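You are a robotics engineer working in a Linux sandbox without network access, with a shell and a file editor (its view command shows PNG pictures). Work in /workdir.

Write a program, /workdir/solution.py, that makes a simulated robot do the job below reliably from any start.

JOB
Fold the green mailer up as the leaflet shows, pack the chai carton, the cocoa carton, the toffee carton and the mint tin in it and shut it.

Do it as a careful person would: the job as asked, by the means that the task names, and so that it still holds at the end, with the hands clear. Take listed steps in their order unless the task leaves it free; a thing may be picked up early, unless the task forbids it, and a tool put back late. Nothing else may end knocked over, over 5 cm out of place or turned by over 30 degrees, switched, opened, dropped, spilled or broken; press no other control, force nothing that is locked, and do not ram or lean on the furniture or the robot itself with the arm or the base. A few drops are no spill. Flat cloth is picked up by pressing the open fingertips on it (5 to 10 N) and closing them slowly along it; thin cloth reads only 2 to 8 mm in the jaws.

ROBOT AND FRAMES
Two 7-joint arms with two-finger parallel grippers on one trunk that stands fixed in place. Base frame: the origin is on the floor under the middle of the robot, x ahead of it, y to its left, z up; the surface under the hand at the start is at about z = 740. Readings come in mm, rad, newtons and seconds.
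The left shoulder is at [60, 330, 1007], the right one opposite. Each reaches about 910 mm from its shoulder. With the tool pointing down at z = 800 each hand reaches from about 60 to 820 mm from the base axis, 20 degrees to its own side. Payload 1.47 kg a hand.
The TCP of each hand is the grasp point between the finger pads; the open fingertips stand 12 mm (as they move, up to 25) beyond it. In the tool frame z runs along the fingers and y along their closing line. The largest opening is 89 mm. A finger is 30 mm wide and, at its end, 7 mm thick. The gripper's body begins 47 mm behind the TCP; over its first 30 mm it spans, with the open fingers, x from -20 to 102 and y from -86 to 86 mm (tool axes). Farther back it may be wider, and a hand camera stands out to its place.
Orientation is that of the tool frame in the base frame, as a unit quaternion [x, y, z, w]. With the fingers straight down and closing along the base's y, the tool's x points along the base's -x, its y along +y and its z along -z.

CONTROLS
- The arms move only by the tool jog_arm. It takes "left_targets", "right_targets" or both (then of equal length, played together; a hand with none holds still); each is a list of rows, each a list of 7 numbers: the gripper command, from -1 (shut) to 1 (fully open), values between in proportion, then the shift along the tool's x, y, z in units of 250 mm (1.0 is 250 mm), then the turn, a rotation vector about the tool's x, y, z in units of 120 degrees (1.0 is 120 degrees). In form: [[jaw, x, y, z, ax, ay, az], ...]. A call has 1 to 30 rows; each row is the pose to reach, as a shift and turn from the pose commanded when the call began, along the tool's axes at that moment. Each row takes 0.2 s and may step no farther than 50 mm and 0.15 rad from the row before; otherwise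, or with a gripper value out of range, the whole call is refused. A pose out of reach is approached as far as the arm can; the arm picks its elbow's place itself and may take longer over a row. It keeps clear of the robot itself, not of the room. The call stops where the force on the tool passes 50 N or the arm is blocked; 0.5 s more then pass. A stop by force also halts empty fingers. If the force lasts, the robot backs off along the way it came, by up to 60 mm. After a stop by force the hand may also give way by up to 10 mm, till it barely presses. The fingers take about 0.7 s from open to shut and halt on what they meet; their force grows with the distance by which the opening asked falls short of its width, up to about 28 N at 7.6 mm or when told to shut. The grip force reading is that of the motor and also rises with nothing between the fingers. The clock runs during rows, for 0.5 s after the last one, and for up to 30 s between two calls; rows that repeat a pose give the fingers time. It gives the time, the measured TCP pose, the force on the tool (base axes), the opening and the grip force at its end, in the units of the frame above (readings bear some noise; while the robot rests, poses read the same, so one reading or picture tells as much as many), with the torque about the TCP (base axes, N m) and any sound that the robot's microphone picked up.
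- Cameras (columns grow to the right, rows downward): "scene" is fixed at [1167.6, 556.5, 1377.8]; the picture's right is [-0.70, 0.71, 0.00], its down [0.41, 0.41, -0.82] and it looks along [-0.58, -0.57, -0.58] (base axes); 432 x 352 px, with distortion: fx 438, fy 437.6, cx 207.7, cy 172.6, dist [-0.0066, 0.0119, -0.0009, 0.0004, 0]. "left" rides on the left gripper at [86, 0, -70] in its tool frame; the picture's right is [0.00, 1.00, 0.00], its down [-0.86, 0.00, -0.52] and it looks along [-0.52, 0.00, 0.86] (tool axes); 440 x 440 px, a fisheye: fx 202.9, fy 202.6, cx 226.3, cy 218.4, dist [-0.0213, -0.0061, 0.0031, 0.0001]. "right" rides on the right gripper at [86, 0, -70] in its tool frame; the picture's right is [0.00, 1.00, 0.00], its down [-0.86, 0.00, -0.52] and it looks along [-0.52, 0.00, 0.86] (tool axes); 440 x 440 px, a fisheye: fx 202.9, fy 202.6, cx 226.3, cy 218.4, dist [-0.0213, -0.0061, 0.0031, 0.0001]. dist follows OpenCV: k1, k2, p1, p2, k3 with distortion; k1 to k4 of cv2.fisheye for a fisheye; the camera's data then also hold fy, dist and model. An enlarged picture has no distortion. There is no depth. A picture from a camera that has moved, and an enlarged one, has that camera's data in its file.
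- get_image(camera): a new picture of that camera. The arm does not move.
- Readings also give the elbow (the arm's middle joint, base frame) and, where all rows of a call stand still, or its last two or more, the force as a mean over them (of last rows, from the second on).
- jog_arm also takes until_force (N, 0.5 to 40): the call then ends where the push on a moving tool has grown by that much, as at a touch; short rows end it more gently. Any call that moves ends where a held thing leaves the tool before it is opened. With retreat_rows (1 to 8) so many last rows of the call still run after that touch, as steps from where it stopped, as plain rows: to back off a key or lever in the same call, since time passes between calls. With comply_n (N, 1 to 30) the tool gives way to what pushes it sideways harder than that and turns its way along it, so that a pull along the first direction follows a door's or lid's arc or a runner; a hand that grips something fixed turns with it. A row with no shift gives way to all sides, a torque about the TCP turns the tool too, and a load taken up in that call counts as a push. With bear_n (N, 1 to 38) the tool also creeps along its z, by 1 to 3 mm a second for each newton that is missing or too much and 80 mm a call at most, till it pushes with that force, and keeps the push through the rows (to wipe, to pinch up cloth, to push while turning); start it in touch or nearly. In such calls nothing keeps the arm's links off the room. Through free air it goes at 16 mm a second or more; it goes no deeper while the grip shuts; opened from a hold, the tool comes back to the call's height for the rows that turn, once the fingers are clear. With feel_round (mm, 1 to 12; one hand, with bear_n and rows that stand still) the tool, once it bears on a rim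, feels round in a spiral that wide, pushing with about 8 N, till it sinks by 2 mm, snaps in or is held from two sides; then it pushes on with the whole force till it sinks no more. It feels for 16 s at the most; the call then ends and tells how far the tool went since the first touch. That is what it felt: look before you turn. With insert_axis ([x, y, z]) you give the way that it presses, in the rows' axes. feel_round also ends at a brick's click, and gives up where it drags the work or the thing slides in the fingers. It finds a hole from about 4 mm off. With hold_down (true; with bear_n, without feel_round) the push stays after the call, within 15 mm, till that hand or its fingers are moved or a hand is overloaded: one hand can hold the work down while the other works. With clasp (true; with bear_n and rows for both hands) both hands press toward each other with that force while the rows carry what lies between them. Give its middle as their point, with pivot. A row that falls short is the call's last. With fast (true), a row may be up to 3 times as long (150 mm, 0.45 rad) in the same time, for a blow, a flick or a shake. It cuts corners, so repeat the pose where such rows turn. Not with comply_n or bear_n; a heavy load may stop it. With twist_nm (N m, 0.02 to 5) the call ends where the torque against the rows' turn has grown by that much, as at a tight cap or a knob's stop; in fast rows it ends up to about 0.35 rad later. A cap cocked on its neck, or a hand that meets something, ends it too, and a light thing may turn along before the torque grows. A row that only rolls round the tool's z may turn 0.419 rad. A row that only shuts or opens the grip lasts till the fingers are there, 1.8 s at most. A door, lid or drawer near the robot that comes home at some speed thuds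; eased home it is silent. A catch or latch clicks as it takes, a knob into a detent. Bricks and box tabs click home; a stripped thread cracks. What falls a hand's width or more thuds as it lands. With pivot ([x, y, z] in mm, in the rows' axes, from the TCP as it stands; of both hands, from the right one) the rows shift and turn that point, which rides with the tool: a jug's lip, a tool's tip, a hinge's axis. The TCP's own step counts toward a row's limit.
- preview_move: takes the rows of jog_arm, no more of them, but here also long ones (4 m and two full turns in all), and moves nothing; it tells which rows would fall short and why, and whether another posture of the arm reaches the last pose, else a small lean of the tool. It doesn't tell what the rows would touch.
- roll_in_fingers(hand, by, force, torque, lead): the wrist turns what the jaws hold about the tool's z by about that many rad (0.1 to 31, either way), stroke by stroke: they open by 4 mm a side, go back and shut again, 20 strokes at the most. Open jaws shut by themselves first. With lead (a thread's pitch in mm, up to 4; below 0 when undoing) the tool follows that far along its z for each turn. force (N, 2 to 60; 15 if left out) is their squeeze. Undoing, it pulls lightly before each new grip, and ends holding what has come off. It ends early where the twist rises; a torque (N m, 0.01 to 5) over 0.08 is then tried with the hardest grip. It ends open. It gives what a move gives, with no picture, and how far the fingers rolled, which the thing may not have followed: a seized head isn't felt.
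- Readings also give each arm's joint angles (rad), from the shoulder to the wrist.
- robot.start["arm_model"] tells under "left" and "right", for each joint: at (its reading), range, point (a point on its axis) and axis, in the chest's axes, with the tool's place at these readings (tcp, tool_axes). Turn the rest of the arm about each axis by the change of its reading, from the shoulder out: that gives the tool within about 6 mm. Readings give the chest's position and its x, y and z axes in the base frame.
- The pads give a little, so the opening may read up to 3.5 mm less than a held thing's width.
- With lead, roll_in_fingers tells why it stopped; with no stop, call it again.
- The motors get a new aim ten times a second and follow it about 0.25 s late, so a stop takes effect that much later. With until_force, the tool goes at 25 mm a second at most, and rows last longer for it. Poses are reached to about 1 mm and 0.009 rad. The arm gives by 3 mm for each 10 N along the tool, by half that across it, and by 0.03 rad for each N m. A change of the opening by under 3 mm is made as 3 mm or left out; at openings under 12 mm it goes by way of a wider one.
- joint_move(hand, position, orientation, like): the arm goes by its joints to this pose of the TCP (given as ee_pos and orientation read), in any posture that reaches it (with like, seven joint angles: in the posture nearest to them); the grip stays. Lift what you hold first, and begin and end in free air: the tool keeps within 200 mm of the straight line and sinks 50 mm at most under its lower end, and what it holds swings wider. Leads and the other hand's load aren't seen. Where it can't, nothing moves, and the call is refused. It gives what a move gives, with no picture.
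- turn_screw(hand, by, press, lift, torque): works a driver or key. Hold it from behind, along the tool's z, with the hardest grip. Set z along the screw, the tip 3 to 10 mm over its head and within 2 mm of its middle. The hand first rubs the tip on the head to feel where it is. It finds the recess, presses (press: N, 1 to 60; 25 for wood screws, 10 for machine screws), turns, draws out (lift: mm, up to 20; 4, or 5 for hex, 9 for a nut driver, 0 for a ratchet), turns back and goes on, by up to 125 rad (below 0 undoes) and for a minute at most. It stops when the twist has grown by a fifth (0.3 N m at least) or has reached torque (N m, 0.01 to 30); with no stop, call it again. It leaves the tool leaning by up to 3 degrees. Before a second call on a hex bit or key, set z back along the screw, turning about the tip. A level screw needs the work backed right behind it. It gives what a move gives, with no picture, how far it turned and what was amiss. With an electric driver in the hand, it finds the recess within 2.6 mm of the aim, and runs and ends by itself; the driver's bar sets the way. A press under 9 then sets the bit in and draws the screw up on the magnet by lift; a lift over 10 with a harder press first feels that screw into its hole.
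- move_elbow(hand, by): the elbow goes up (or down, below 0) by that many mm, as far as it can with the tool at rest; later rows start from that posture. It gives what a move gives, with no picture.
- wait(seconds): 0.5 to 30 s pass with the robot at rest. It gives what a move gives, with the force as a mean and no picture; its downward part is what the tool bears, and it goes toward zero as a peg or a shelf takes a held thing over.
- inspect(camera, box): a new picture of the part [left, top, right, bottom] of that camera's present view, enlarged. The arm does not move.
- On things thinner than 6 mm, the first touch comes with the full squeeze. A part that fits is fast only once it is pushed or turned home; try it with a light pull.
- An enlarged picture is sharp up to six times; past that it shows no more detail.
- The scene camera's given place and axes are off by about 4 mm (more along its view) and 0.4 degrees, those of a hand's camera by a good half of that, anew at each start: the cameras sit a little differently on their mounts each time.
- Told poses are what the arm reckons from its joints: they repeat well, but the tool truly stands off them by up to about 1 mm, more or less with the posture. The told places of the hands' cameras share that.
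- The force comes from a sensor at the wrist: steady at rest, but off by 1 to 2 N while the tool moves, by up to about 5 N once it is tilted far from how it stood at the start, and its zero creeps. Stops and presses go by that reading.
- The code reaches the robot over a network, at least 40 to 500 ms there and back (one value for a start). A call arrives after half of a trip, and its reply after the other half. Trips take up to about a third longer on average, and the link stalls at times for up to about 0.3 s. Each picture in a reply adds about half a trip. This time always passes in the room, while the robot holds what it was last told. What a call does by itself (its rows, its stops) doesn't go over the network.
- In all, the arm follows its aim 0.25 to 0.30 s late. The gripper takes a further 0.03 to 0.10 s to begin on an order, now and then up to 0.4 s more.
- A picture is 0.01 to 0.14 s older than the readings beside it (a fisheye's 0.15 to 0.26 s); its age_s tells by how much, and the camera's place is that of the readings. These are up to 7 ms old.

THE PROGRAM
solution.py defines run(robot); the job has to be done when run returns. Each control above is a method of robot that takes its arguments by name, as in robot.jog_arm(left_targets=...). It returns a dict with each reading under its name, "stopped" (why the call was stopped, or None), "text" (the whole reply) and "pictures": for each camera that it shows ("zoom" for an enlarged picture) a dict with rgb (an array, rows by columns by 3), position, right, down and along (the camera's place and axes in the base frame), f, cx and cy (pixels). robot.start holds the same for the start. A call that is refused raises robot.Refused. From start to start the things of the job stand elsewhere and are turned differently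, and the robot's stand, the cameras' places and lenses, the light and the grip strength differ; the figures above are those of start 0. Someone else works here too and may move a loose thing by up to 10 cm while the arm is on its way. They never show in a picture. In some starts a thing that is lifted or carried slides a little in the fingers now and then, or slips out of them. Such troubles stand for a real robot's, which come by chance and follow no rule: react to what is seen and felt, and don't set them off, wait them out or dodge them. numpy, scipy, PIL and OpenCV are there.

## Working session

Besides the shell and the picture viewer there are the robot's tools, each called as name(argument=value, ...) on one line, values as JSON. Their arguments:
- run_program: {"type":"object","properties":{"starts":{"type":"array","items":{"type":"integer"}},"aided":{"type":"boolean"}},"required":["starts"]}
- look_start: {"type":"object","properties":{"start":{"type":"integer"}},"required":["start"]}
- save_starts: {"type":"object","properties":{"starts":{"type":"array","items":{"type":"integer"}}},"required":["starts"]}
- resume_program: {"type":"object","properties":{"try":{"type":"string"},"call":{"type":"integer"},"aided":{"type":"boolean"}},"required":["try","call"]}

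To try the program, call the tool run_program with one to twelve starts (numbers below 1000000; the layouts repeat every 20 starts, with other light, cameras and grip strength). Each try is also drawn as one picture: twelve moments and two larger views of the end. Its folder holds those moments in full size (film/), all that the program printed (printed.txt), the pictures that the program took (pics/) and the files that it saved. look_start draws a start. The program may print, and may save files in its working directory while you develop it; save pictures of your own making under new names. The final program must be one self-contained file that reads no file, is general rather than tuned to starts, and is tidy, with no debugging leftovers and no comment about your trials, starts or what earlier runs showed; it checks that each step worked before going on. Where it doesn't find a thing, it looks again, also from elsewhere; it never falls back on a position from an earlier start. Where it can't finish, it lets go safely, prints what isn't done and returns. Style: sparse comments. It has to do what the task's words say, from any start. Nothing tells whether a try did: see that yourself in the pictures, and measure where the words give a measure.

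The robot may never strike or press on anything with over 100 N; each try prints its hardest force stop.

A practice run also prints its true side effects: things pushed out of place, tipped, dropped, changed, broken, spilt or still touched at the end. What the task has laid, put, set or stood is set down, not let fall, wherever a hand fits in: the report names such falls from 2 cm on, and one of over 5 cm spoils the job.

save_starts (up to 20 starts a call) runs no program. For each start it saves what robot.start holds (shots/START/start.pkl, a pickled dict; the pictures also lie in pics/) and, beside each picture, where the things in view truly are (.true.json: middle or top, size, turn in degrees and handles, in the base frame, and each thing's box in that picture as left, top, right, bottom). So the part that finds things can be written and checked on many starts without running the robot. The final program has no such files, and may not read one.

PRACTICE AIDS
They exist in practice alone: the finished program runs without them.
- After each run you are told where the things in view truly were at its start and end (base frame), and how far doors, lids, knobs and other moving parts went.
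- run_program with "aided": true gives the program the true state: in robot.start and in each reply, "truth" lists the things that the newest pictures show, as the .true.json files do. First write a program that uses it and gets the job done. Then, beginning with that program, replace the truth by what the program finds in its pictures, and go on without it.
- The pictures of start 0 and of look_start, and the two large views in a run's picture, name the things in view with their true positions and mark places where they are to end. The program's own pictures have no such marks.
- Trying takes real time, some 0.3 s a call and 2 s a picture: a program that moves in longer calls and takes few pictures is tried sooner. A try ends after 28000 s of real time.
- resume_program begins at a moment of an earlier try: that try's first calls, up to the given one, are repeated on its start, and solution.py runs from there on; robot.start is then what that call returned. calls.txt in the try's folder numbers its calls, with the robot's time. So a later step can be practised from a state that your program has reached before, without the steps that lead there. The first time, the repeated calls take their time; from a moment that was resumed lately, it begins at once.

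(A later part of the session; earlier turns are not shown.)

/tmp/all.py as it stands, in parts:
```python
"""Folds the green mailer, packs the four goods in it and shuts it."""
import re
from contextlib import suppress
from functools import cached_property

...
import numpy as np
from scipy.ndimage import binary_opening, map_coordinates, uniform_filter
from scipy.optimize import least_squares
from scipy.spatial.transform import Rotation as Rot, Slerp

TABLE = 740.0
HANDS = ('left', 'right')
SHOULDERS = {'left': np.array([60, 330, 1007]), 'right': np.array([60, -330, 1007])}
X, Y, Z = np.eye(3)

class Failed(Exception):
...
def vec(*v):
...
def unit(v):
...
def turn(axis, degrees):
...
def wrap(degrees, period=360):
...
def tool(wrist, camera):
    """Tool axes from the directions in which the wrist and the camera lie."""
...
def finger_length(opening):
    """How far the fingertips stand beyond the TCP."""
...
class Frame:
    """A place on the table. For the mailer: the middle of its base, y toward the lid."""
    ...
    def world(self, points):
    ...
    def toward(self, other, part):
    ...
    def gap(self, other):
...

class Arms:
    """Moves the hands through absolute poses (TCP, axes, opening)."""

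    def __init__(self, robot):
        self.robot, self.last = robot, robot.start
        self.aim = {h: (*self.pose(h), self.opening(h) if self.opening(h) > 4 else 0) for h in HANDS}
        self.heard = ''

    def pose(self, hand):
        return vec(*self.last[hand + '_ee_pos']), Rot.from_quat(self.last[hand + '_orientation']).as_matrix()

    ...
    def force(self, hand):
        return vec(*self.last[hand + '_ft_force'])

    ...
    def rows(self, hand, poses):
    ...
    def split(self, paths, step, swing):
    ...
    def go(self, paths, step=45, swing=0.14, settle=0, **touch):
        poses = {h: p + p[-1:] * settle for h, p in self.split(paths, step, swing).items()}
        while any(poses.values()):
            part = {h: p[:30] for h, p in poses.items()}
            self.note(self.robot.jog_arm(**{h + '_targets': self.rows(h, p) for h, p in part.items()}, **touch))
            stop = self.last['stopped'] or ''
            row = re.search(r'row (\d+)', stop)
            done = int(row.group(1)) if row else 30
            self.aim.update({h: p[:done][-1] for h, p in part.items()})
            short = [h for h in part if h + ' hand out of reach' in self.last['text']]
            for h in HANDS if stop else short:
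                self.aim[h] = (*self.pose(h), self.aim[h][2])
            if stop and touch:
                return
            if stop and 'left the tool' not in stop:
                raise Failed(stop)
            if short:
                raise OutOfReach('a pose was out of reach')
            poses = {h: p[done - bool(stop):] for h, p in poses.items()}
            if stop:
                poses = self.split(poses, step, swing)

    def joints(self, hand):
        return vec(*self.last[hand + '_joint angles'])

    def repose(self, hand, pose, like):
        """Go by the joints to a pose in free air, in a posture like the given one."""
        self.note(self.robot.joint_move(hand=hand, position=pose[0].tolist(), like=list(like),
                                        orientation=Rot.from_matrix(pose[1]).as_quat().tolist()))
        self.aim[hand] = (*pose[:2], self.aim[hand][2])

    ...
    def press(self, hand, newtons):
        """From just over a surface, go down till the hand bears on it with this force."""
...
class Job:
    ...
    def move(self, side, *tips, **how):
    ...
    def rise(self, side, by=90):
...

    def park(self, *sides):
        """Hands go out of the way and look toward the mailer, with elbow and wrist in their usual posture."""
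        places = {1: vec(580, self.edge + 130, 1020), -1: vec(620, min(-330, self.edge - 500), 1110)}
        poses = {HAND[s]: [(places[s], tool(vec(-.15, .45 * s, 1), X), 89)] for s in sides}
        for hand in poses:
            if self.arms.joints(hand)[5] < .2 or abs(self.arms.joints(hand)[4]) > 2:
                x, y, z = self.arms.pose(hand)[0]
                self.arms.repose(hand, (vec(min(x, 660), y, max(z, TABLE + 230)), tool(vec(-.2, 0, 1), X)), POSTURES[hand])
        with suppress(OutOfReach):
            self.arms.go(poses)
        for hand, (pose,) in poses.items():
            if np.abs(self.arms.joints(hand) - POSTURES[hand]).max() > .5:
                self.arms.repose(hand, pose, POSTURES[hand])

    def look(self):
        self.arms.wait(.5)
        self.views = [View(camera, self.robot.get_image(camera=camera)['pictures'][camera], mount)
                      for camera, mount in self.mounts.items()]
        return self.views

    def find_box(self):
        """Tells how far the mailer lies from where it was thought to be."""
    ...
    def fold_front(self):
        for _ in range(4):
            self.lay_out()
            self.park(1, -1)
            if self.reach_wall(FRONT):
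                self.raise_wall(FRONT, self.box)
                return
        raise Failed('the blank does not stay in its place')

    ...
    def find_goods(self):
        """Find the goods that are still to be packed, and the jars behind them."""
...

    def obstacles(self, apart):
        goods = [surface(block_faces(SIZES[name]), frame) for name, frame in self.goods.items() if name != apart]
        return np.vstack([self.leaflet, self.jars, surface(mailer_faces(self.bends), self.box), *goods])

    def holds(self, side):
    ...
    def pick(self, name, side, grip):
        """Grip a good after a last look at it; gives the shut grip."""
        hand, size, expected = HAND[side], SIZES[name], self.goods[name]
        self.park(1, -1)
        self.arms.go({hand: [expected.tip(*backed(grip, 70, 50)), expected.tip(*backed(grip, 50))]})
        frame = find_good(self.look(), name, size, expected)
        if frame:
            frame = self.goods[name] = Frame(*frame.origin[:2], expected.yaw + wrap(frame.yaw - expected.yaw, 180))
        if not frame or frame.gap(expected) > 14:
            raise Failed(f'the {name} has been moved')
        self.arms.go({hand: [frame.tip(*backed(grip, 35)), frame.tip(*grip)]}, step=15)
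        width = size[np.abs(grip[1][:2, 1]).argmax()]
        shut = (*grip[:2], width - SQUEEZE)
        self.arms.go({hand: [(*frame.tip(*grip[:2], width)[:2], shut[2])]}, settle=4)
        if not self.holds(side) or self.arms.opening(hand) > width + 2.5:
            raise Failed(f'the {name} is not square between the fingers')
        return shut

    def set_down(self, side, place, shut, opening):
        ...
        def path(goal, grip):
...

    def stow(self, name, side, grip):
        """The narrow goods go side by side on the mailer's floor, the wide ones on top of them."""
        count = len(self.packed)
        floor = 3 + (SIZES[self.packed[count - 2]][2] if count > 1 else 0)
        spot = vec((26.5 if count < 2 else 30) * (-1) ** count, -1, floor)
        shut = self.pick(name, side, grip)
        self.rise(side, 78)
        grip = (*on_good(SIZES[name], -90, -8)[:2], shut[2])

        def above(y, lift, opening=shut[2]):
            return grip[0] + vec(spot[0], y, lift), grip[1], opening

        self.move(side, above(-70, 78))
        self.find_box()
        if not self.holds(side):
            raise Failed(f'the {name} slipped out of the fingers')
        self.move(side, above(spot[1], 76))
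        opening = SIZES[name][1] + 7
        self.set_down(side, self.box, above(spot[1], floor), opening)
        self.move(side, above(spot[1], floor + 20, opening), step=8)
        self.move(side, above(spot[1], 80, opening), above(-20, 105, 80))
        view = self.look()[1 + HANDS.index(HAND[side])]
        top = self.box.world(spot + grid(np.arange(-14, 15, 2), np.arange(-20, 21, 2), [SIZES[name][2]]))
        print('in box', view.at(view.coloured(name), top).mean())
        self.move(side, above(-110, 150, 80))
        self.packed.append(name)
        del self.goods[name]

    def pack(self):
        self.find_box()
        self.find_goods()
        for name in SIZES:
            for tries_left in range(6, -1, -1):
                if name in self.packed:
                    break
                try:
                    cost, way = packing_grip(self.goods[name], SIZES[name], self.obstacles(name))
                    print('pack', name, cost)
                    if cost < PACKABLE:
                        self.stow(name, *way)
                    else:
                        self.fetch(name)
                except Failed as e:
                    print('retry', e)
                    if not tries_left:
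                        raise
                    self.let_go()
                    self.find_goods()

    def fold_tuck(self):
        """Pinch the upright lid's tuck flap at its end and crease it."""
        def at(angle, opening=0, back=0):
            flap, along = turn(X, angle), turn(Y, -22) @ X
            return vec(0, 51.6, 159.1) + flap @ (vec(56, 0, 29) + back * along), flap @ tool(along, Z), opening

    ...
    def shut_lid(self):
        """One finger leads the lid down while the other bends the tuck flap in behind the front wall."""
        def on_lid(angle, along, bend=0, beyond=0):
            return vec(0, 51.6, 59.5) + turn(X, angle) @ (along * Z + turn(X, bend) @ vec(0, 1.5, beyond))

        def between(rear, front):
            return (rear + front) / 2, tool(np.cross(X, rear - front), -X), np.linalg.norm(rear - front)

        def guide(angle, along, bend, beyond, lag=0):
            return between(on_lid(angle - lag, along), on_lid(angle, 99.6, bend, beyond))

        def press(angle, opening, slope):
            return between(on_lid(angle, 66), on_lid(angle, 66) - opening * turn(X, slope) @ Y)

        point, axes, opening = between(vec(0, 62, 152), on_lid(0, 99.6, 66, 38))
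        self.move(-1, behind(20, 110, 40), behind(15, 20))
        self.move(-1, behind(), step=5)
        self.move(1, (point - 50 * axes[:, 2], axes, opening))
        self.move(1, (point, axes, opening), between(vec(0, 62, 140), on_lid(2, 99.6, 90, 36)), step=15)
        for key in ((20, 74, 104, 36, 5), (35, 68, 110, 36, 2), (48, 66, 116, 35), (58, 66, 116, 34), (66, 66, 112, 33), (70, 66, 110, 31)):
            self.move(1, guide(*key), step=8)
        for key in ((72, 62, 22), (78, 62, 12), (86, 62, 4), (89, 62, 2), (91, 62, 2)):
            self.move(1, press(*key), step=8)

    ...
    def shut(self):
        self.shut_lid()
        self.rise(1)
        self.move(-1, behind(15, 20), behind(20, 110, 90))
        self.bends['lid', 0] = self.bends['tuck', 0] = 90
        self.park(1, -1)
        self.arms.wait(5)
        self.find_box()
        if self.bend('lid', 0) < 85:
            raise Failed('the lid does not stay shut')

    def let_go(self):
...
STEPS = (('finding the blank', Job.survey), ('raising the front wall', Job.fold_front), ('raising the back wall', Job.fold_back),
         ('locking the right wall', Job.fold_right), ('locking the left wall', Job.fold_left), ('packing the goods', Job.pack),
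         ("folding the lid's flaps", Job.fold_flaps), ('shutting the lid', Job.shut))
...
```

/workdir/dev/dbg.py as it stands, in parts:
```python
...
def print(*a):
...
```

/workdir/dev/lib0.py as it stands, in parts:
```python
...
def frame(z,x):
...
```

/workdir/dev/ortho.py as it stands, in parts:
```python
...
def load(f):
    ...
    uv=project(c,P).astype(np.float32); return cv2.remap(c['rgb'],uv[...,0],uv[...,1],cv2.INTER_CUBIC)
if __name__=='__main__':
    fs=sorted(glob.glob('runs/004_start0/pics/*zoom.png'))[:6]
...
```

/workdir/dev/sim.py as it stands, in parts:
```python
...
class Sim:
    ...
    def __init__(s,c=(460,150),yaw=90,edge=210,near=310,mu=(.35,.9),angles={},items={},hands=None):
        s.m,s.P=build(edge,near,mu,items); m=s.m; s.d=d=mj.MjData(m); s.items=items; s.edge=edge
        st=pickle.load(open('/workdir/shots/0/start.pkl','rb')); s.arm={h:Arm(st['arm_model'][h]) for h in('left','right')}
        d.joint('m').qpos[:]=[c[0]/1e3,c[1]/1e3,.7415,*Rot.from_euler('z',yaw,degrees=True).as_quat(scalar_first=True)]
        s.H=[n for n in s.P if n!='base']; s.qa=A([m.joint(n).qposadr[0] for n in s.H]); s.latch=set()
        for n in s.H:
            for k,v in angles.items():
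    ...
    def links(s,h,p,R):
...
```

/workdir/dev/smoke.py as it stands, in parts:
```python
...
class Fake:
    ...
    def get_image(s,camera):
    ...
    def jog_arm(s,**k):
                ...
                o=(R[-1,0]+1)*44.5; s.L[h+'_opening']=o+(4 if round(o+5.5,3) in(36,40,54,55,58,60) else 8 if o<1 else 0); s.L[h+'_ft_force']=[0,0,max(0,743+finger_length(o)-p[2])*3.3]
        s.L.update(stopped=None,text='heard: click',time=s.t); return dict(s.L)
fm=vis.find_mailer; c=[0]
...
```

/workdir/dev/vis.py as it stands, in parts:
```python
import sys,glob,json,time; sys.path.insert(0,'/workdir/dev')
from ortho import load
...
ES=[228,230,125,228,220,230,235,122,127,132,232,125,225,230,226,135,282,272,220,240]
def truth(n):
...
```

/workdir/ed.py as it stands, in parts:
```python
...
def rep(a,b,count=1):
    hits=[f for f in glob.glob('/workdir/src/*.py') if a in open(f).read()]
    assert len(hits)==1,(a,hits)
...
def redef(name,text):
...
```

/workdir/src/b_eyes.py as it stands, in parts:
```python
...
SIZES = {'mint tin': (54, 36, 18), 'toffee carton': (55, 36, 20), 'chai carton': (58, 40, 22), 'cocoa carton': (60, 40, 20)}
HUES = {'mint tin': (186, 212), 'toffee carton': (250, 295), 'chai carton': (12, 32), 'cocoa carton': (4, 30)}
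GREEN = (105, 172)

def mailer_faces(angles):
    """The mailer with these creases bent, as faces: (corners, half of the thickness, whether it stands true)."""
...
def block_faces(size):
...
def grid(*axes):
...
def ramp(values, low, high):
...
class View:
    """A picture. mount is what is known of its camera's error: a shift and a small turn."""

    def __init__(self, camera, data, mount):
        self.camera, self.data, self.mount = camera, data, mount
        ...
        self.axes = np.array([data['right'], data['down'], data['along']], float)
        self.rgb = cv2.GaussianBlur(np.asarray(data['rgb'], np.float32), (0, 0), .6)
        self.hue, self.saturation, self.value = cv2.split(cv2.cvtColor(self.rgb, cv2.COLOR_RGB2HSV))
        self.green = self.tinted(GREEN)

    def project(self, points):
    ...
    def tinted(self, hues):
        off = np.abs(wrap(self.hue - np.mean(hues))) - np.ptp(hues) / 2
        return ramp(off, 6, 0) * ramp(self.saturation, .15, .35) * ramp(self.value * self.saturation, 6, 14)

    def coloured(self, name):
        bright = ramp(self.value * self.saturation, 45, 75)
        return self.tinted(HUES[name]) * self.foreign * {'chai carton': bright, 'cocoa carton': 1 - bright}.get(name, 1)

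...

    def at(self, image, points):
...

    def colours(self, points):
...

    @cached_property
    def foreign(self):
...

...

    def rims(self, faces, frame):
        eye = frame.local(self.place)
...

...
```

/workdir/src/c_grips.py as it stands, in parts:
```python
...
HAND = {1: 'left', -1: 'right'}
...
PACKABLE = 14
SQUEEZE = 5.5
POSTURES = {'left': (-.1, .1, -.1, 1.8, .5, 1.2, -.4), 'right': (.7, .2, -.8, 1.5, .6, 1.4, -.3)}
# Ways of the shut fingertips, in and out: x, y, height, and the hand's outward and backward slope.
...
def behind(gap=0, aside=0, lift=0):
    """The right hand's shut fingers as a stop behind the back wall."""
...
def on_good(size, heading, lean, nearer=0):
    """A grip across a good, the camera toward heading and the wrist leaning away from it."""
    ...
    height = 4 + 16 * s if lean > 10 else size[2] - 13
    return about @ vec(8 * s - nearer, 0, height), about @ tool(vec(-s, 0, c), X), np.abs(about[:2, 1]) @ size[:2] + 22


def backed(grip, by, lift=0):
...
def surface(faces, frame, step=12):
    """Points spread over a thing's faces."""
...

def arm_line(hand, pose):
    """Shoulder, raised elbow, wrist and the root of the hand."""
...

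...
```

```bash
cd /workdir && cp -r src dev/src_029 && cat > /tmp/ed2.py <<'E'
import sys; sys.path.insert(0,'/workdir')
from ed import *
# core
rep("from scipy.spatial.transform","from scipy.spatial import cKDTree\nfrom scipy.spatial.transform")
rep("from functools import cached_property","from functools import cache, cached_property")
rep("SHOULDERS = {'left': np.array([60, 330, 1007]), 'right': np.array([60, -330, 1007])}\n","")
redef('split','')
rep('''class Arms:
''','''def split(now, paths, step=45, swing=.14):
    """Cut the hands' ways into rows."""
    out = {h: [] for h in paths}
    for i in range(max(map(len, paths.values()))):
        goal = {h: path[min(i, len(path) - 1)] for h, path in paths.items()}
        spin = {h: Rot.from_matrix(now[h][1].T @ goal[h][1]).as_rotvec() for h in paths}
        count = int(max(max(np.linalg.norm(goal[h][0] - now[h][0]) / step, np.linalg.norm(spin[h]) / swing,
                            abs(goal[h][2] - now[h][2]) / 20) for h in paths)) + 1
        for h in paths:
            (p0, r0, o0), (p1, _, o1) = now[h], goal[h]
            out[h] += [(p0 + u * (p1 - p0), r0 @ Rot.from_rotvec(u * spin[h]).as_matrix(), o0 + u * (o1 - o0))
                       for u in np.arange(1, count + 1) / count]
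        now = goal
    return out


class Chain:
    """An arm's links. Like the robot, it follows its hand by the least motion of the joints."""

    def __init__(self, model, chest):
        self.at, self.range = np.array(model['at']), np.transpose(model['range'])
        self.points = np.vstack([model['point'], model['tcp']]) + chest
        self.axes = np.vstack([model['axis'], model['tool_axes']])

    def place(self, joints):
        """Points on the joints' axes and the TCP; the joints' axes and the tool's."""
        points, axes = self.points.copy(), self.axes.copy()
        spins = Rot.from_rotvec(axes[:7] * (joints - self.at)[:, None]).as_matrix()
        for i in range(6, -1, -1):
            points[i + 1:] = points[i] + (points[i + 1:] - points[i]) @ spins[i].T
            axes[i + 1:] = axes[i + 1:] @ spins[i].T
        return points, axes

    def reach(self, joints, pose):
        for _ in range(10):
            points, axes = self.place(joints)
            miss = np.r_[(pose[0] - points[7]) / 300, np.cross(axes[7:], pose[1].T).sum(0) / 2]
            if np.abs(miss).max() < .003:
                return joints
            slopes = np.hstack([np.cross(axes[:7], points[7] - points[:7]) / 300, axes[:7]])
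            joints = np.clip(joints + slopes @ np.linalg.solve(slopes.T @ slopes + 1e-3 * np.eye(6), miss), *self.range)
        return None

    def balls(self, joints):
        """The middles of balls that cover the arm; elbow and wrist bulge outward."""
        points, axes = self.place(joints)
        _, shoulder, upper, elbow, wrist, *_, tcp = points
        root, forearm, outward = tcp - 247 * axes[9], axes[4] * np.sign(axes[4] @ (wrist - elbow)), np.sign(shoulder[1])
        at_elbow = outward * unit(np.cross(upper - shoulder, elbow - upper))
        at_wrist = outward * unit(np.cross(root - wrist, axes[9]))
        line = np.array([upper + (shoulder - upper) / 3, elbow - 20 * at_elbow, elbow + 85 * at_elbow,
                         wrist - 230 * forearm + 20 * at_elbow, wrist - 140 * forearm, wrist + 50 * at_wrist, wrist, root])
        return np.linspace(line[:-1], line[1:], 4).reshape(-1, 3)


class Arms:
''')
rep("self.split(paths, step, swing)","split(self.aim, paths, step, swing)")
rep("self.split(poses, step, swing)","split(self.aim, poses, step, swing)")
rep("""        self.heard = ''

    def pose""","""        self.chains = {h: Chain(robot.start['arm_model'][h], robot.start['chest position']) for h in HANDS}
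        self.heard = ''

    def pose""")
# eyes
rep("""HUES = {'mint tin': (186, 212), 'toffee carton': (250, 295), 'chai carton': (12, 32), 'cocoa carton': (4, 30)}
GREEN = (105, 172)""","""HUES = {'mint tin': (200, 222), 'toffee carton': (240, 275), 'chai carton': (12, 34), 'cocoa carton': (0, 32)}
GREEN = (135, 175)""")
rep('''    """A picture. mount is what is known of its camera's error: a shift and a small turn."""

    def __init__(self, camera, data, mount):''','''    """A picture, balanced so that the table is grey. mount is what is known of its camera's error: a shift and a small turn."""

    def __init__(self, camera, data, mount, grey=None):''')
rep("""(0, 0), .6)
""","""(0, 0), .6)
        self.grey = self.table_colour() if grey is None else grey
        self.rgb *= np.float32(160 / self.grey)
""")
rep("ramp(self.saturation, .15, .35) * ramp(self.value * self.saturation, 6, 14)","ramp(self.saturation, .08, .25) * ramp(self.value * self.saturation, 5, 12)")
rep("bright = ramp(self.value * self.saturation, 45, 75)","bright = ramp(self.value * self.saturation, 42, 65)")
s=open('/workdir/src/b_eyes.py').read(); a=s.index("    @cached_property"); b=s.index("    def rims")
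open('/workdir/src/b_eyes.py','w').write(s[:a]+'''    def table_colour(self):
        seen = self.colours(grid(np.arange(400, 950, 10), np.arange(-280, 130, 10), [TABLE]).reshape(-1, 3))
        seen = seen[seen[:, 1] > 30]
        return np.median(seen[seen[:, 0] >= np.percentile(seen[:, 0], 60)], 0)

    @cached_property
    def foreign(self):
        """How unlike the table's each pixel's colour is, whatever its shade."""
        tint = np.linalg.norm(np.diff(np.log(self.rgb + 12), axis=-1), axis=-1)
        return np.maximum(ramp(tint, .04, .2), ramp(self.value, 72, 48))

'''+s[b:])
rep("""        self.views = [View(camera, self.robot.get_image(camera=camera)['pictures'][camera], mount)
                      for camera, mount in self.mounts.items()]
""","""        greys = {view.camera: view.grey for view in self.views}
        self.views = [View(camera, self.robot.get_image(camera=camera)['pictures'][camera], mount, greys.get(camera))
                      for camera, mount in self.mounts.items()]
""")
# planner
s=open('/workdir/src/c_grips.py').read(); a=s.index("def arm_line")
open('/workdir/src/c_grips.py','w').write(s[:a]+'''def way_in(frame, grip):
    return [frame.tip(*backed(grip, by, lift)) for by, lift in ((70, 50), (50, 0), (35, 0), (0, 0))]


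def way_over(start, goal, grip):
    return [start.toward(goal, u).tip(*backed(grip, 0, 32)) for u in np.linspace(0, 1, 5)]


def way_out(frame, grip):
    return [frame.tip(*backed(grip, 30, 50)), frame.tip(*backed(grip, 20, 130))]


def in_mailer(size, x, y, lift, opening):
    point, axes, _ = on_good(size, -90, -8)
    return point + vec(x, y, lift), axes, opening


def cheapest(options, *extras):
    """The (cost, option) that is least once its extra costs are added."""
    best = 200, None
    for cost, option in sorted(options, key=lambda o: o[0]):
        for extra in extras:
            cost += extra(*option) if cost < best[0] else 0
        best = min(best, (cost, option), key=lambda o: o[0])
    return best


def crowding(room):
    return max(0, 18 - room) ** 2 / 12


class Planner:
    """Chooses hand, grip and way for a good among the points of what is near it. The hands start where they are."""

    def __init__(self, arms, size, points, box, spot):
        self.arms, self.size, self.tree = arms, size, cKDTree(points)
        self.stowing = [box.tip(*in_mailer(size, spot[0], y, lift, 45)) for y, lift in ((-70, 78), (0, 76), (0, spot[2]), (-40, 125))]

    def room(self, pose):
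        """How near the hand comes to anything."""
        tcp, axes, opening = pose
        half, tip = opening / 2, finger_length(opening)
        blocks = np.array([[(-16, 0, tip - 42), (16, half + 7, tip)], [(-9, 0, tip - 50), (9, half + 20, tip - 9)],
                           [(-9, 0, tip - 70), (9, half + 31, tip - 28)], [(-20, 0, -110), (20, half + 42, tip - 52)],
                           [(-25, 0, -150), (35, 51, -47)], [(-40, 0, -290), (40, 45, -85)], [(-55, 0, -120), (0, 17, -80)],
                           [(0, 0, -120), (108, 22, -58)]])
        local = (self.tree.data[self.tree.query_ball_point(tcp - 100 * axes[:, 2], 160)] - tcp) @ axes
        local[:, 1] = np.abs(local[:, 1])
        outside = np.maximum(blocks[:, :1] - local, local - blocks[:, 1:])
        return np.min(np.linalg.norm(np.maximum(outside, 0), axis=-1) + np.minimum(outside.max(-1), 0), initial=99)

    def rough(self, side, pose):
        """What speaks against a pose: a stretched arm and little room for the hand."""
        x, y, z = (self.arms.chains[HAND[side]].points[0] - pose[0]) @ pose[1]
        stretch = np.hypot(np.hypot(x, y) - 76, z + 247)
        return np.inf if stretch > 645 else max(0, stretch - 605) ** 2 / 60 + crowding(self.room(pose)) / 2

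    def trace(self, side, way, tight=()):
        """The same for the whole arm along a way; over the tight end of it the hand is meant to be close to things."""
        hand, worst = HAND[side], 0
        chain, joints = self.arms.chains[hand], self.arms.joints(hand)
        free = len(split(self.arms.aim, {hand: way})[hand])
        for i, pose in enumerate(split(self.arms.aim, {hand: [*way, *tight]})[hand]):
            joints = chain.reach(joints, pose)
            if joints is None or joints[3] < .6 or np.abs(joints).max() > 2.9:
                return np.inf
            arm = self.tree.query(chain.balls(joints))[0].min() - 60
            worst = max(worst, crowding(arm) + 15 * max(0, .2 - joints[5]) + (crowding(self.room(pose)) / 2 if i < free else 0))
        return worst

    def packing(self, frame):
        """The grip with which the good fits between the walls and the hand stays off the open lid."""
        def along(side, grip):
            return self.trace(side, [*way_in(frame, grip), frame.tip(*backed(grip, 0, 78)), self.stowing[0]], self.stowing[1:])

        return cheapest([(abs(wrap(frame.yaw + heading)) / 40 - side * frame.origin[1] / 100, (side, on_good(self.size, heading, -8)))
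                         for heading in (0, 180) if abs(wrap(frame.yaw + heading)) < 125 for side in HAND],
                        lambda side, grip: self.rough(side, frame.tip(*grip)), along)

    def grips(self, frame, twists, leans, shifts):
        options = []
        for square, twist, lean, nearer, side in product(range(0, 360, 90), twists, leans, shifts, HAND):
            if abs(wrap(frame.yaw + square)) < 100:
                grip = on_good(self.size, square + twist, lean, nearer)
                cost = lean / 8 + abs(twist) / 3 + nearer / 3 + square % 180 / 45 - side * frame.origin[1] / 100
                options.append((cost + self.rough(side, frame.tip(*grip)), (side, grip)))
        return sorted(options, key=lambda o: o[0])

    def fetching(self, start, goals):
        """Any grip, and the goal from where the good is best packed."""
        @cache
        def later(goal):
            cost = self.packing(goal)[0]
            if cost < PACKABLE - 3:
                return cost
            return 15 + self.grips(goal, [0], (15, 25), [0])[0][0] if goal.origin[0] < start.origin[0] - 40 else np.inf

        firsts = sorted([(cost + self.trace(side, way_in(start, grip)) / 2, side, grip) for cost, (side, grip)
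                         in self.grips(start, (0, -12, 12), (0, 15, 25, 35, 45, 55, 65), (0, 10))[:25] if cost < 200], key=lambda o: o[0])
        goals = [goal for goal in goals if self.tree.query(goal.origin + 10 * Z)[0] > 48]
        return cheapest([(cost + goal.gap(start) / 15, (side, grip, goal)) for cost, side, grip in firsts[:4] for goal in goals],
                        lambda side, grip, goal: self.rough(side, goal.tip(*grip)), lambda side, grip, goal: later(goal),
                        lambda side, grip, goal: self.trace(side, [*way_in(start, grip), *way_over(start, goal, grip),
                                                                   goal.tip(*grip), *way_out(goal, grip)]))
''')
rep("from functools import cache, cached_property","from functools import cache, cached_property\nfrom itertools import product")
rep("""    return about @ vec(8 * s - nearer, 0, height), about @ tool(vec(-s, 0, c), X), np.abs(about[:2, 1]) @ size[:2] + 22""",
"""    opening = min(88, np.abs(about[:2, 1]) @ size[:2] + 22)
    return about @ vec(8 * s - nearer, 0, height), about @ tool(vec(-s, 0, c), X), opening""")
rep("'right': (.7, .2, -.8, 1.5, .6, 1.4, -.3)}","'right': (.35, .25, -.55, 1.4, .55, 1.5, -.3)}")
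redef('behind','''
def on_rim(aside=0, lift=0):
    """The right hand's shut fingertips on top of the side wall."""
    return vec(-88.7 - aside, -3, 61.2 + lift), tool(vec(-.4, 0, 1), -Y), 0
''')
redef('park','''
    def park(self, *sides):
        """Hands go out of the way and look toward the mailer, with elbow and wrist in their usual posture."""
        places = {1: vec(580, self.edge + 130, 1020), -1: vec(620, min(-330, self.edge - 500), 1110)}
        poses = {HAND[s]: [(places[s], tool(vec(-.15, .45 * s, 1), X), 89)] for s in sides}
        for hand in poses:
            if self.arms.joints(hand)[5] < .2 or abs(self.arms.joints(hand)[4]) > 2:
                x, y, z = self.arms.pose(hand)[0]
                self.arms.repose(hand, (vec(min(x, 660), y, max(z, TABLE + 230)), tool(vec(-.2, 0, 1), X)), POSTURES[hand])
        with suppress(OutOfReach):
            self.arms.go(poses)
        for hand, (pose,) in poses.items():
            if np.abs(self.arms.joints(hand) - POSTURES[hand]).max() > (.25 if hand == 'right' else .5):
                self.arms.repose(hand, pose, POSTURES[hand])
''')
redef('obstacles','''
    def spot(self):
        """The narrow goods go side by side on the mailer's floor, the wide ones on top of them."""
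        count = len(self.packed)
        return vec((26.5 if count < 2 else 30) * (-1) ** count, 0, 3 + (SIZES[self.packed[-2]][2] if count > 1 else 0))

    def planner(self, name):
        goods = [surface(block_faces(SIZES[other]), frame) for other, frame in self.goods.items() if other != name]
        points = np.vstack([self.leaflet, self.jars, surface(mailer_faces(self.bends), self.box), *goods])
        return Planner(self.arms, SIZES[name], points, self.box, self.spot())
''')
rep("""        self.park(1, -1)
        self.arms.go({hand: [expected.tip(*backed(grip, 70, 50)), expected.tip(*backed(grip, 50))]})""","""        self.arms.go({hand: way_in(expected, grip)[:2]})""")
rep("[frame.tip(*backed(grip, 35)), frame.tip(*grip)]}, step=15","way_in(frame, grip)[2:]}, step=15")
redef('fetch','''
    def fetch(self, name, planner):
        """Bring a good that is far off or hemmed in to where it is easier to grip."""
        goals = [Frame(x, y, self.goods[name].yaw + by) for x in range(580, 790, 25) for by in range(-60, 61, 30)
                 for y in np.arange(self.leaflet[:, 1].max() + 80, self.edge - 50, 30)]
        cost, way = planner.fetching(self.goods[name], goals)
        if not way:
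            raise Failed(f'no hand gets at the {name}')
        side, grip, goal = way
        print('fetch', name, side, 'lean %.0f to %.0f,%.0f cost %.0f' % (np.degrees(np.arccos(-grip[1][2, 2])), *goal.origin[:2], cost))
        shut = self.pick(name, side, grip)
        self.arms.go({HAND[side]: way_over(self.goods[name], goal, shut)}, step=30)
        self.set_down(side, goal, shut, grip[2])
        self.arms.go({HAND[side]: way_out(goal, grip)})
        self.goods[name] = find_good(self.look(), name, SIZES[name], goal) or goal
''')
redef('stow','''
    def stow(self, name, side, grip):
        size, (x, _, floor) = SIZES[name], self.spot()
        shut, loose = self.pick(name, side, grip)[2], size[1] + 7
        self.rise(side, 78)
        self.move(side, in_mailer(size, x, -70, 78, shut))
        self.find_box()
        if not self.holds(side):
            raise Failed(f'the {name} slipped out of the fingers')
        self.move(side, in_mailer(size, x, 0, 76, shut))
        self.set_down(side, self.box, in_mailer(size, x, 0, floor, shut), loose)
        self.move(side, in_mailer(size, x, 0, floor + 20, loose), step=8)
        self.move(side, in_mailer(size, x, 0, 80, loose), in_mailer(size, x, -20, 105, 80))
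        view = self.look()[1 + HANDS.index(HAND[side])]
        top = self.box.world(self.spot() + grid(np.arange(-14, 15, 2), np.arange(-20, 21, 2), [size[2]]))
        print('in box', view.at(view.coloured(name), top).mean())
        self.packed.append(name)
        del self.goods[name]
        self.move(side, in_mailer(size, x, -40, 125, 80))
''')
redef('pack','''
    def pack(self):
        self.find_box()
        self.find_goods()
        for name in SIZES:
            for tries_left in range(8, -1, -1):
                try:
                    self.park(1, -1)
                    planner = self.planner(name)
                    cost, way = planner.packing(self.goods[name])
                    print('pack', name, way and way[0], round(cost))
                    if cost < PACKABLE:
                        self.stow(name, *way)
                    else:
                        self.fetch(name, planner)
                except Failed as e:
                    print('retry', e)
                    if not tries_left:
                        raise
                    self.let_go()
                    self.find_goods()
                if name in self.packed:
                    break
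            else:
                raise Failed(f'no grip was found to pack the {name}')
''')
rep("tool(np.cross(X, rear - front), -X)","tool(np.cross(X, rear - front), X)")
rep("""        self.move(-1, behind(20, 110, 40), behind(15, 20))
        self.move(-1, behind(), step=5)
""","""        self.move(-1, on_rim(60, 30), on_rim(20, 5), on_rim(0, 4), step=20)
        self.arms.press('right', 13)
""")
rep("(89, 62, 2), (91, 62, 2))","(89, 62, 2), (92.5, 62, 2))")
rep("self.move(-1, behind(15, 20), behind(20, 110, 90))","self.move(-1, on_rim(0, 10), on_rim(40, 90))")
E
python3 /tmp/ed2.py && cat > dev/emu.py <<'E'
# kinematic stand-in for the robot: truth instead of vision; prints the least clearances per step.  emu.py [-v] layouts
import sys,pickle; sys.path.insert(0,'/workdir/dev')
from vis import *
import vis
HB=np.array([(0,0,-200,45),(0,0,-150,48),(0,0,-100,45),(85,0,-85,30),(-35,0,-100,22),(0,40,-65,25),(0,-40,-65,25),(0,0,-10,20)])
class Fake:
    class Refused(Exception): pass
    def __init__(s,n):
        s.start=pickle.load(open(f'/workdir/shots/{n}/start.pkl','rb')); s.L=dict(s.start); s.t=0; s.T=truth(n); s.C={h:Chain(s.start['arm_model'][h],1007*Z) for h in HANDS}; s.W={}
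        l=s.T['leaflet']; g=grid(np.arange(-210,211,10),np.arange(-160,161,10)).reshape(-1,2); s.leaf=l['centre']+(g[:,:1]*X+g[:,1:]*vec(0,-.55,.83))@turn(Z,l['yaw']+180).T; s.tree=cKDTree(s.leaf)
        s.P={h:(vec(*s.L[h+'_ee_pos']),Rot.from_quat(s.L[h+'_orientation']).as_matrix()) for h in HANDS}
    def low(s,k,v):
        if v<s.W.get(k,(1e9,))[0]:
            f=sys._getframe(); st=[]
            while f: st.append((f.f_code.co_name,f.f_lineno)); f=f.f_back
            s.W[k]=v,[x for x in st if x[0] not in('low','put','jog_arm','go','move','joint_move','repose','rise')][0][0]
    def body(s,h):
        p,R=s.P[h]; B=s.C[h].balls(np.array(s.L[h+'_joint angles'])); return np.vstack([B,p+HB[:,:3]@R.T]),np.r_[[48]*len(B),HB[:,3]]
    def put(s,h,p,R,q=None):
        q=s.C[h].reach(np.array(s.L[h+'_joint angles'] if q is None else q),(p,R))
        if q is None: s.low(h[0]+'REACH',-1); q=np.array(s.L[h+'_joint angles'])
        s.P[h]=p,R; s.L.update({h+'_joint angles':q,h+'_ee_pos':p,h+'_orientation':Rot.from_matrix(R).as_quat()})
        B,r=s.body(h); s.low(h[0]+'leaf',(s.tree.query(B)[0]-r).min()); s.low(h[0]+'lim',200*np.abs(q-s.C[h].range).min())
        on=(B[:,1]<s.E+30)&(B[:,0]>280); on[-3:]=0
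        if on.any(): s.low(h[0]+'table',(B[on,2]-r[on]).min()-TABLE)
        if s.job.box: s.low(h[0]+'box',s.box.query(B[:-7])[0].min()-48)
        (A,a),(B,b)=s.body('left'),s.body('right'); s.low('arms',(np.linalg.norm(A[:,None]-B,axis=-1)-a[:,None]-b).min())
    def joint_move(s,hand,position,orientation,like):
        C=s.C[hand]; q=np.array(like); P,A=C.place(q); R=Rot.from_quat(orientation).as_matrix()
        for pose in split({0:(P[7],Rot.from_matrix(A[7:].T).as_matrix(),0)},{0:[(vec(*position),R,0)]})[0]: q=C.reach(q,pose)
        for u in np.linspace(s.L[hand+'_joint angles'],q,10): P,A=C.place(u); s.put(hand,P[7],A[7:].T,u)
        s.put(hand,vec(*position),R); s.t+=2; return dict(s.L)
    def wait(s,seconds): s.t+=seconds; return dict(s.L)
    def jog_arm(s,**k):
        n=max(len(v) for v in k.values() if isinstance(v,list)); s.t+=.8+.2*n; P0=dict(s.P)
        if s.job.box: s.box=cKDTree(surface(mailer_faces(s.job.bends),s.job.box))
        for i in range(n):
            for h in HANDS:
                if h+'_targets' in k:
                    w=np.array(k[h+'_targets'][i]); p,R=P0[h]; p=p+R@w[1:4]*250; s.put(h,p,R@Rot.from_rotvec(w[4:]*np.radians(120)).as_matrix())
                    o=(w[0]+1)*44.5; s.L[h+'_opening']=o+(4 if round(o+5.5,3) in(36,40,54,55,58,60) else (8 if len(s.job.bends)>9 else 3) if o<1 else 0); s.L[h+'_ft_force']=[0,0,max(0,743+58*(('wing',-1) in s.job.bends and h=='right')+finger_length(o)-p[2])*3.3]
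        if V: _p(sys._getframe(2).f_code.co_name,sys._getframe(3).f_code.co_name,*[h[0]+str(np.round(s.L[h+'_joint angles'],1)) for h in HANDS if h+'_targets' in k])
        s.L.update(stopped=None,text='heard: click',time=s.t); return dict(s.L)
_p=print; V='-v' in sys.argv
def play(n,change=None):
    r=Fake(n); T=r.T; r.E=ES[n%20]+3; j=r.job=Job(r); out=[]; fr=lambda g:Frame(*T[g]['centre'][:2],T[g]['yaw'])
    if change: change(T)
    class W:
        def __getattr__(s,n): return lambda *a:np.ones(3)
    vis.__dict__.update(print=lambda *a:out.append(' '.join(map(str,a)).replace(' carton','').replace(' tin','')) if a[0] in('fetch','retry') else 0,
        find_blank=lambda v:fr('green mailer'),refine=lambda v,i,f,frame,*a,**k:frame,find_table_edge=lambda *a:r.E,find_leaflet=lambda *a:r.leaf[::3],find_mailer=lambda v,f,e:e,find_bend=lambda v,f,b,p:b.get(p,0),
        find_good=lambda v,g,s,near=None:near or fr(g),find_jars=lambda *a:np.array([vec((950 if n%20==16 else 900)+i,r.E-126-85*k,740)+turn(Z,a)@vec(26,0,z) for i in (0,80) for k in range(3) for a in range(0,360,30) for z in range(10,81,14)]))
    j.look=lambda:[W()]*3; sl=j.slide
    def slide(shift): sl(shift); j.box=Frame(*(j.box.origin+shift*min(1,110/np.linalg.norm(shift)))[:2],j.box.yaw)
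    j.slide=slide; t=time.time()
    for _,step in STEPS:
        r.W={}
        try: step(j)
        except Failed as e: out.append('FAILED %s'%e)
        bad=['%s %.0f@%s'%(k,*v) for k,v in r.W.items() if v[0]<20]
        if bad: out.append('[%s: %s]'%(step.__name__,', '.join(bad)))
    _p(n,'; '.join(out),'%.0fs'%(time.time()-t),flush=True)
if __name__=='__main__':
    for n in sys.argv[1:]:
        if n[0]!='-': play(int(n))
E
(python3 dev/emu.py 4 7 16 & python3 dev/emu.py 17 11 0; wait)
```

```text
4 fetch mint 1 lean 25 to 730,95 cost 22; fetch toffee -1 lean 25 to 680,-145 cost 8; fetch chai 1 lean 35 to 730,155 cost 12; fetch cocoa -1 lean 15 to 655,-55 cost 6; [fold_flaps: rleaf -15@fold_wing]; [shut: rleaf -3@shut_lid] 5s
17 fetch toffee -1 lean 35 to 730,111 cost 25; fetch chai 1 lean 25 to 655,51 cost 13; [fold_flaps: rleaf 16@fold_wing] 8s
11 fetch mint -1 lean 0 to 680,-108 cost 3; fetch chai 1 lean 55 to 680,72 cost 76; fetch cocoa 1 lean 35 to 705,42 cost 19 9s
7 fetch mint -1 lean 0 to 705,-214 cost -2; fetch toffee -1 lean 35 to 730,-154 cost 25; fetch chai -1 lean 45 to 755,-244 cost 42; fetch cocoa -1 lean 35 to 680,-94 cost 16 24s
0 fetch mint -1 lean 45 to 655,-141 cost 21; fetch toffee -1 lean 35 to 680,-51 cost 30; fetch chai 1 lean 45 to 705,129 cost 21; fetch cocoa -1 lean 15 to 730,-141 cost 6; [fold_flaps: rleaf 8@fold_wing] 13s
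16 fetch mint -1 lean 45 to 655,-97 cost 47; fetch toffee 1 lean 55 to 730,233 cost 78; fetch chai 1 lean 55 to 730,113 cost 17; fetch cocoa -1 lean 35 to 705,-67 cost 12; [fold_flaps: rleaf -5@fold_wing]; [shut: rleaf 7@shut_lid] 18s
```

```bash
cd /workdir && ls && wc -l src/*.py && cat src/a_core.py
```

```text
__pycache__
dev
ed.py
geo.py
lg.sh
mk.sh
mont.py
pics
res.py
runs
shots
solution.py
src
start0
summ.py
  230 src/a_core.py
  316 src/b_eyes.py
  176 src/c_grips.py
  485 src/d_job.py
   18 src/e_run.py
 1225 total
"""Folds the green mailer, packs the four goods in it and shuts it."""
import re
from contextlib import suppress
from functools import cache, cached_property
from itertools import product

import cv2
import numpy as np
from scipy.ndimage import binary_opening, map_coordinates, uniform_filter
from scipy.optimize import least_squares
from scipy.spatial import cKDTree
from scipy.spatial.transform import Rotation as Rot, Slerp

TABLE = 740.0
HANDS = ('left', 'right')
X, Y, Z = np.eye(3)


class Failed(Exception):
    pass


class OutOfReach(Failed):
    pass


def vec(*v):
    return np.array(v, float)


def unit(v):
    return np.asarray(v, float) / np.linalg.norm(v)


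def turn(axis, degrees):
    return Rot.from_rotvec(unit(axis) * np.radians(degrees)).as_matrix()


def cs(degrees):
    return np.cos(np.radians(degrees)), np.sin(np.radians(degrees))


def wrap(degrees, period=360):
    return (degrees + period / 2) % period - period / 2


def span(a, b, step=8):
    """Values after a up to b."""
    return np.linspace(a, b, max(1, int(np.ceil(abs(b - a) / step))) + 1)[1:]


def tool(wrist, camera):
    """Tool axes from the directions in which the wrist and the camera lie."""
    z = -unit(wrist)
    x = unit(camera - z * np.dot(camera, z))
    return np.column_stack([x, np.cross(z, x), z])


def blend(at, keys):
    """The orientation at a value between {value: orientation} keys."""
    knots = sorted(keys)
    return Slerp(knots, Rot.from_matrix([keys[k] for k in knots]))(np.clip(at, knots[0], knots[-1])).as_matrix()


def finger_length(opening):
    """How far the fingertips stand beyond the TCP."""
    return np.sqrt(55 ** 2 - (opening / 2 - 9.035) ** 2) - 29.95


class Frame:
    """A place on the table. For the mailer: the middle of its base, y toward the lid."""

    def __init__(self, x, y, yaw):
        self.origin, self.yaw, self.axes = vec(x, y, TABLE), yaw, turn(Z, yaw)

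    def world(self, points):
        return self.origin + np.asarray(points, float) @ self.axes.T

    def local(self, points):
        return (np.asarray(points, float) - self.origin) @ self.axes

    def toward(self, other, part):
        part = np.clip(part, 0, 1)
        return Frame(*(self.origin + part * (other.origin - self.origin))[:2], self.yaw + part * wrap(other.yaw - self.yaw))

    def gap(self, other):
        return np.hypot(np.linalg.norm(other.origin - self.origin), wrap(other.yaw - self.yaw))

    def tip(self, point, axes, opening=0):
        """The hand's pose that puts the middle of its fingertips at a point of this frame."""
        axes = self.axes @ axes
        return self.world(point) - axes[:, 2] * finger_length(opening), axes, opening


def split(now, paths, step=45, swing=.14):
    """Cut the hands' ways into rows."""
    out = {h: [] for h in paths}
    for i in range(max(map(len, paths.values()))):
        goal = {h: path[min(i, len(path) - 1)] for h, path in paths.items()}
        spin = {h: Rot.from_matrix(now[h][1].T @ goal[h][1]).as_rotvec() for h in paths}
        count = int(max(max(np.linalg.norm(goal[h][0] - now[h][0]) / step, np.linalg.norm(spin[h]) / swing,
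                            abs(goal[h][2] - now[h][2]) / 20) for h in paths)) + 1
        for h in paths:
            (p0, r0, o0), (p1, _, o1) = now[h], goal[h]
            out[h] += [(p0 + u * (p1 - p0), r0 @ Rot.from_rotvec(u * spin[h]).as_matrix(), o0 + u * (o1 - o0))
                       for u in np.arange(1, count + 1) / count]
        now = goal
    return out


class Chain:
    """An arm's links. Like the robot, it follows its hand by the least motion of the joints."""

    def __init__(self, model, chest):
        self.at, self.range = np.array(model['at']), np.transpose(model['range'])
        self.points = np.vstack([model['point'], model['tcp']]) + chest
        self.axes = np.vstack([model['axis'], model['tool_axes']])

    def place(self, joints):
        """Points on the joints' axes and the TCP; the joints' axes and the tool's."""
        points, axes = self.points.copy(), self.axes.copy()
        spins = Rot.from_rotvec(axes[:7] * (joints - self.at)[:, None]).as_matrix()
        for i in range(6, -1, -1):
            points[i + 1:] = points[i] + (points[i + 1:] - points[i]) @ spins[i].T
            axes[i + 1:] = axes[i + 1:] @ spins[i].T
        return points, axes

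    def reach(self, joints, pose):
        for _ in range(10):
            points, axes = self.place(joints)
            miss = np.r_[(pose[0] - points[7]) / 300, np.cross(axes[7:], pose[1].T).sum(0) / 2]
            if np.abs(miss).max() < .003:
                return joints
            slopes = np.hstack([np.cross(axes[:7], points[7] - points[:7]) / 300, axes[:7]])
            joints = np.clip(joints + slopes @ np.linalg.solve(slopes.T @ slopes + 1e-3 * np.eye(6), miss), *self.range)
        return None

    def balls(self, joints):
        """The middles of balls that cover the arm; elbow and wrist bulge outward."""
        points, axes = self.place(joints)
        _, shoulder, upper, elbow, wrist, *_, tcp = points
        root, forearm, outward = tcp - 247 * axes[9], axes[4] * np.sign(axes[4] @ (wrist - elbow)), np.sign(shoulder[1])
        at_elbow = outward * unit(np.cross(upper - shoulder, elbow - upper))
        at_wrist = outward * unit(np.cross(root - wrist, axes[9]))
        line = np.array([upper + (shoulder - upper) / 3, elbow - 20 * at_elbow, elbow + 85 * at_elbow,
                         wrist - 230 * forearm + 20 * at_elbow, wrist - 140 * forearm, wrist + 50 * at_wrist, wrist, root])
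        return np.linspace(line[:-1], line[1:], 4).reshape(-1, 3)


class Arms:
    """Moves the hands through absolute poses (TCP, axes, opening)."""

    def __init__(self, robot):
        self.robot, self.last = robot, robot.start
        self.aim = {h: (*self.pose(h), self.opening(h) if self.opening(h) > 4 else 0) for h in HANDS}
        self.chains = {h: Chain(robot.start['arm_model'][h], robot.start['chest position']) for h in HANDS}
        self.heard = ''

    def pose(self, hand):
        return vec(*self.last[hand + '_ee_pos']), Rot.from_quat(self.last[hand + '_orientation']).as_matrix()

    def opening(self, hand):
        return self.last[hand + '_opening']

    def force(self, hand):
        return vec(*self.last[hand + '_ft_force'])

    def torque(self, hand):
        return vec(*self.last[hand + '_moment'])

    def note(self, reply):
        self.last = reply
        self.heard += reply['text']

    def wait(self, seconds):
        self.note(self.robot.wait(seconds=seconds))

    def rows(self, hand, poses):
        p0, r0, _ = self.aim[hand]
        return [[float(v) for v in (np.clip(o / 44.5 - 1, -1, 1), *(p - p0) @ r0 / 250,
                                    *Rot.from_matrix(r0.T @ r).as_rotvec() / np.radians(120))] for p, r, o in poses]

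    def go(self, paths, step=45, swing=0.14, settle=0, **touch):
        poses = {h: p + p[-1:] * settle for h, p in split(self.aim, paths, step, swing).items()}
        while any(poses.values()):
            part = {h: p[:30] for h, p in poses.items()}
            self.note(self.robot.jog_arm(**{h + '_targets': self.rows(h, p) for h, p in part.items()}, **touch))
            stop = self.last['stopped'] or ''
            row = re.search(r'row (\d+)', stop)
            done = int(row.group(1)) if row else 30
            self.aim.update({h: p[:done][-1] for h, p in part.items()})
            short = [h for h in part if h + ' hand out of reach' in self.last['text']]
            for h in HANDS if stop else short:
                self.aim[h] = (*self.pose(h), self.aim[h][2])
            if stop and touch:
                return
            if stop and 'left the tool' not in stop:
                raise Failed(stop)
            if short:
                raise OutOfReach('a pose was out of reach')
            poses = {h: p[done - bool(stop):] for h, p in poses.items()}
            if stop:
                poses = split(self.aim, poses, step, swing)

    def joints(self, hand):
        return vec(*self.last[hand + '_joint angles'])

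    def repose(self, hand, pose, like):
        """Go by the joints to a pose in free air, in a posture like the given one."""
        self.note(self.robot.joint_move(hand=hand, position=pose[0].tolist(), like=list(like),
                                        orientation=Rot.from_matrix(pose[1]).as_quat().tolist()))
        self.aim[hand] = (*pose[:2], self.aim[hand][2])

    def shifted(self, hand, by, opening=None):
        p, r, o = self.aim[hand]
        return p + by, r, o if opening is None else opening

    def ease(self, hand, opening):
        """Stop pushing, then move the fingers."""
        self.go({hand: [(*self.pose(hand), self.aim[hand][2]), (*self.pose(hand), opening)]}, settle=2)

    def press(self, hand, newtons):
        """From just over a surface, go down till the hand bears on it with this force."""
        zero = self.force(hand)[2]
        for _ in range(7):
            missing = newtons - (self.force(hand)[2] - zero)
            if missing < 0.25 * newtons:
                return
            self.go({hand: [self.shifted(hand, -Z * np.clip(missing / 3.6, 1, 5))]}, step=2.5)
        raise Failed('nothing was felt under the fingers')
```

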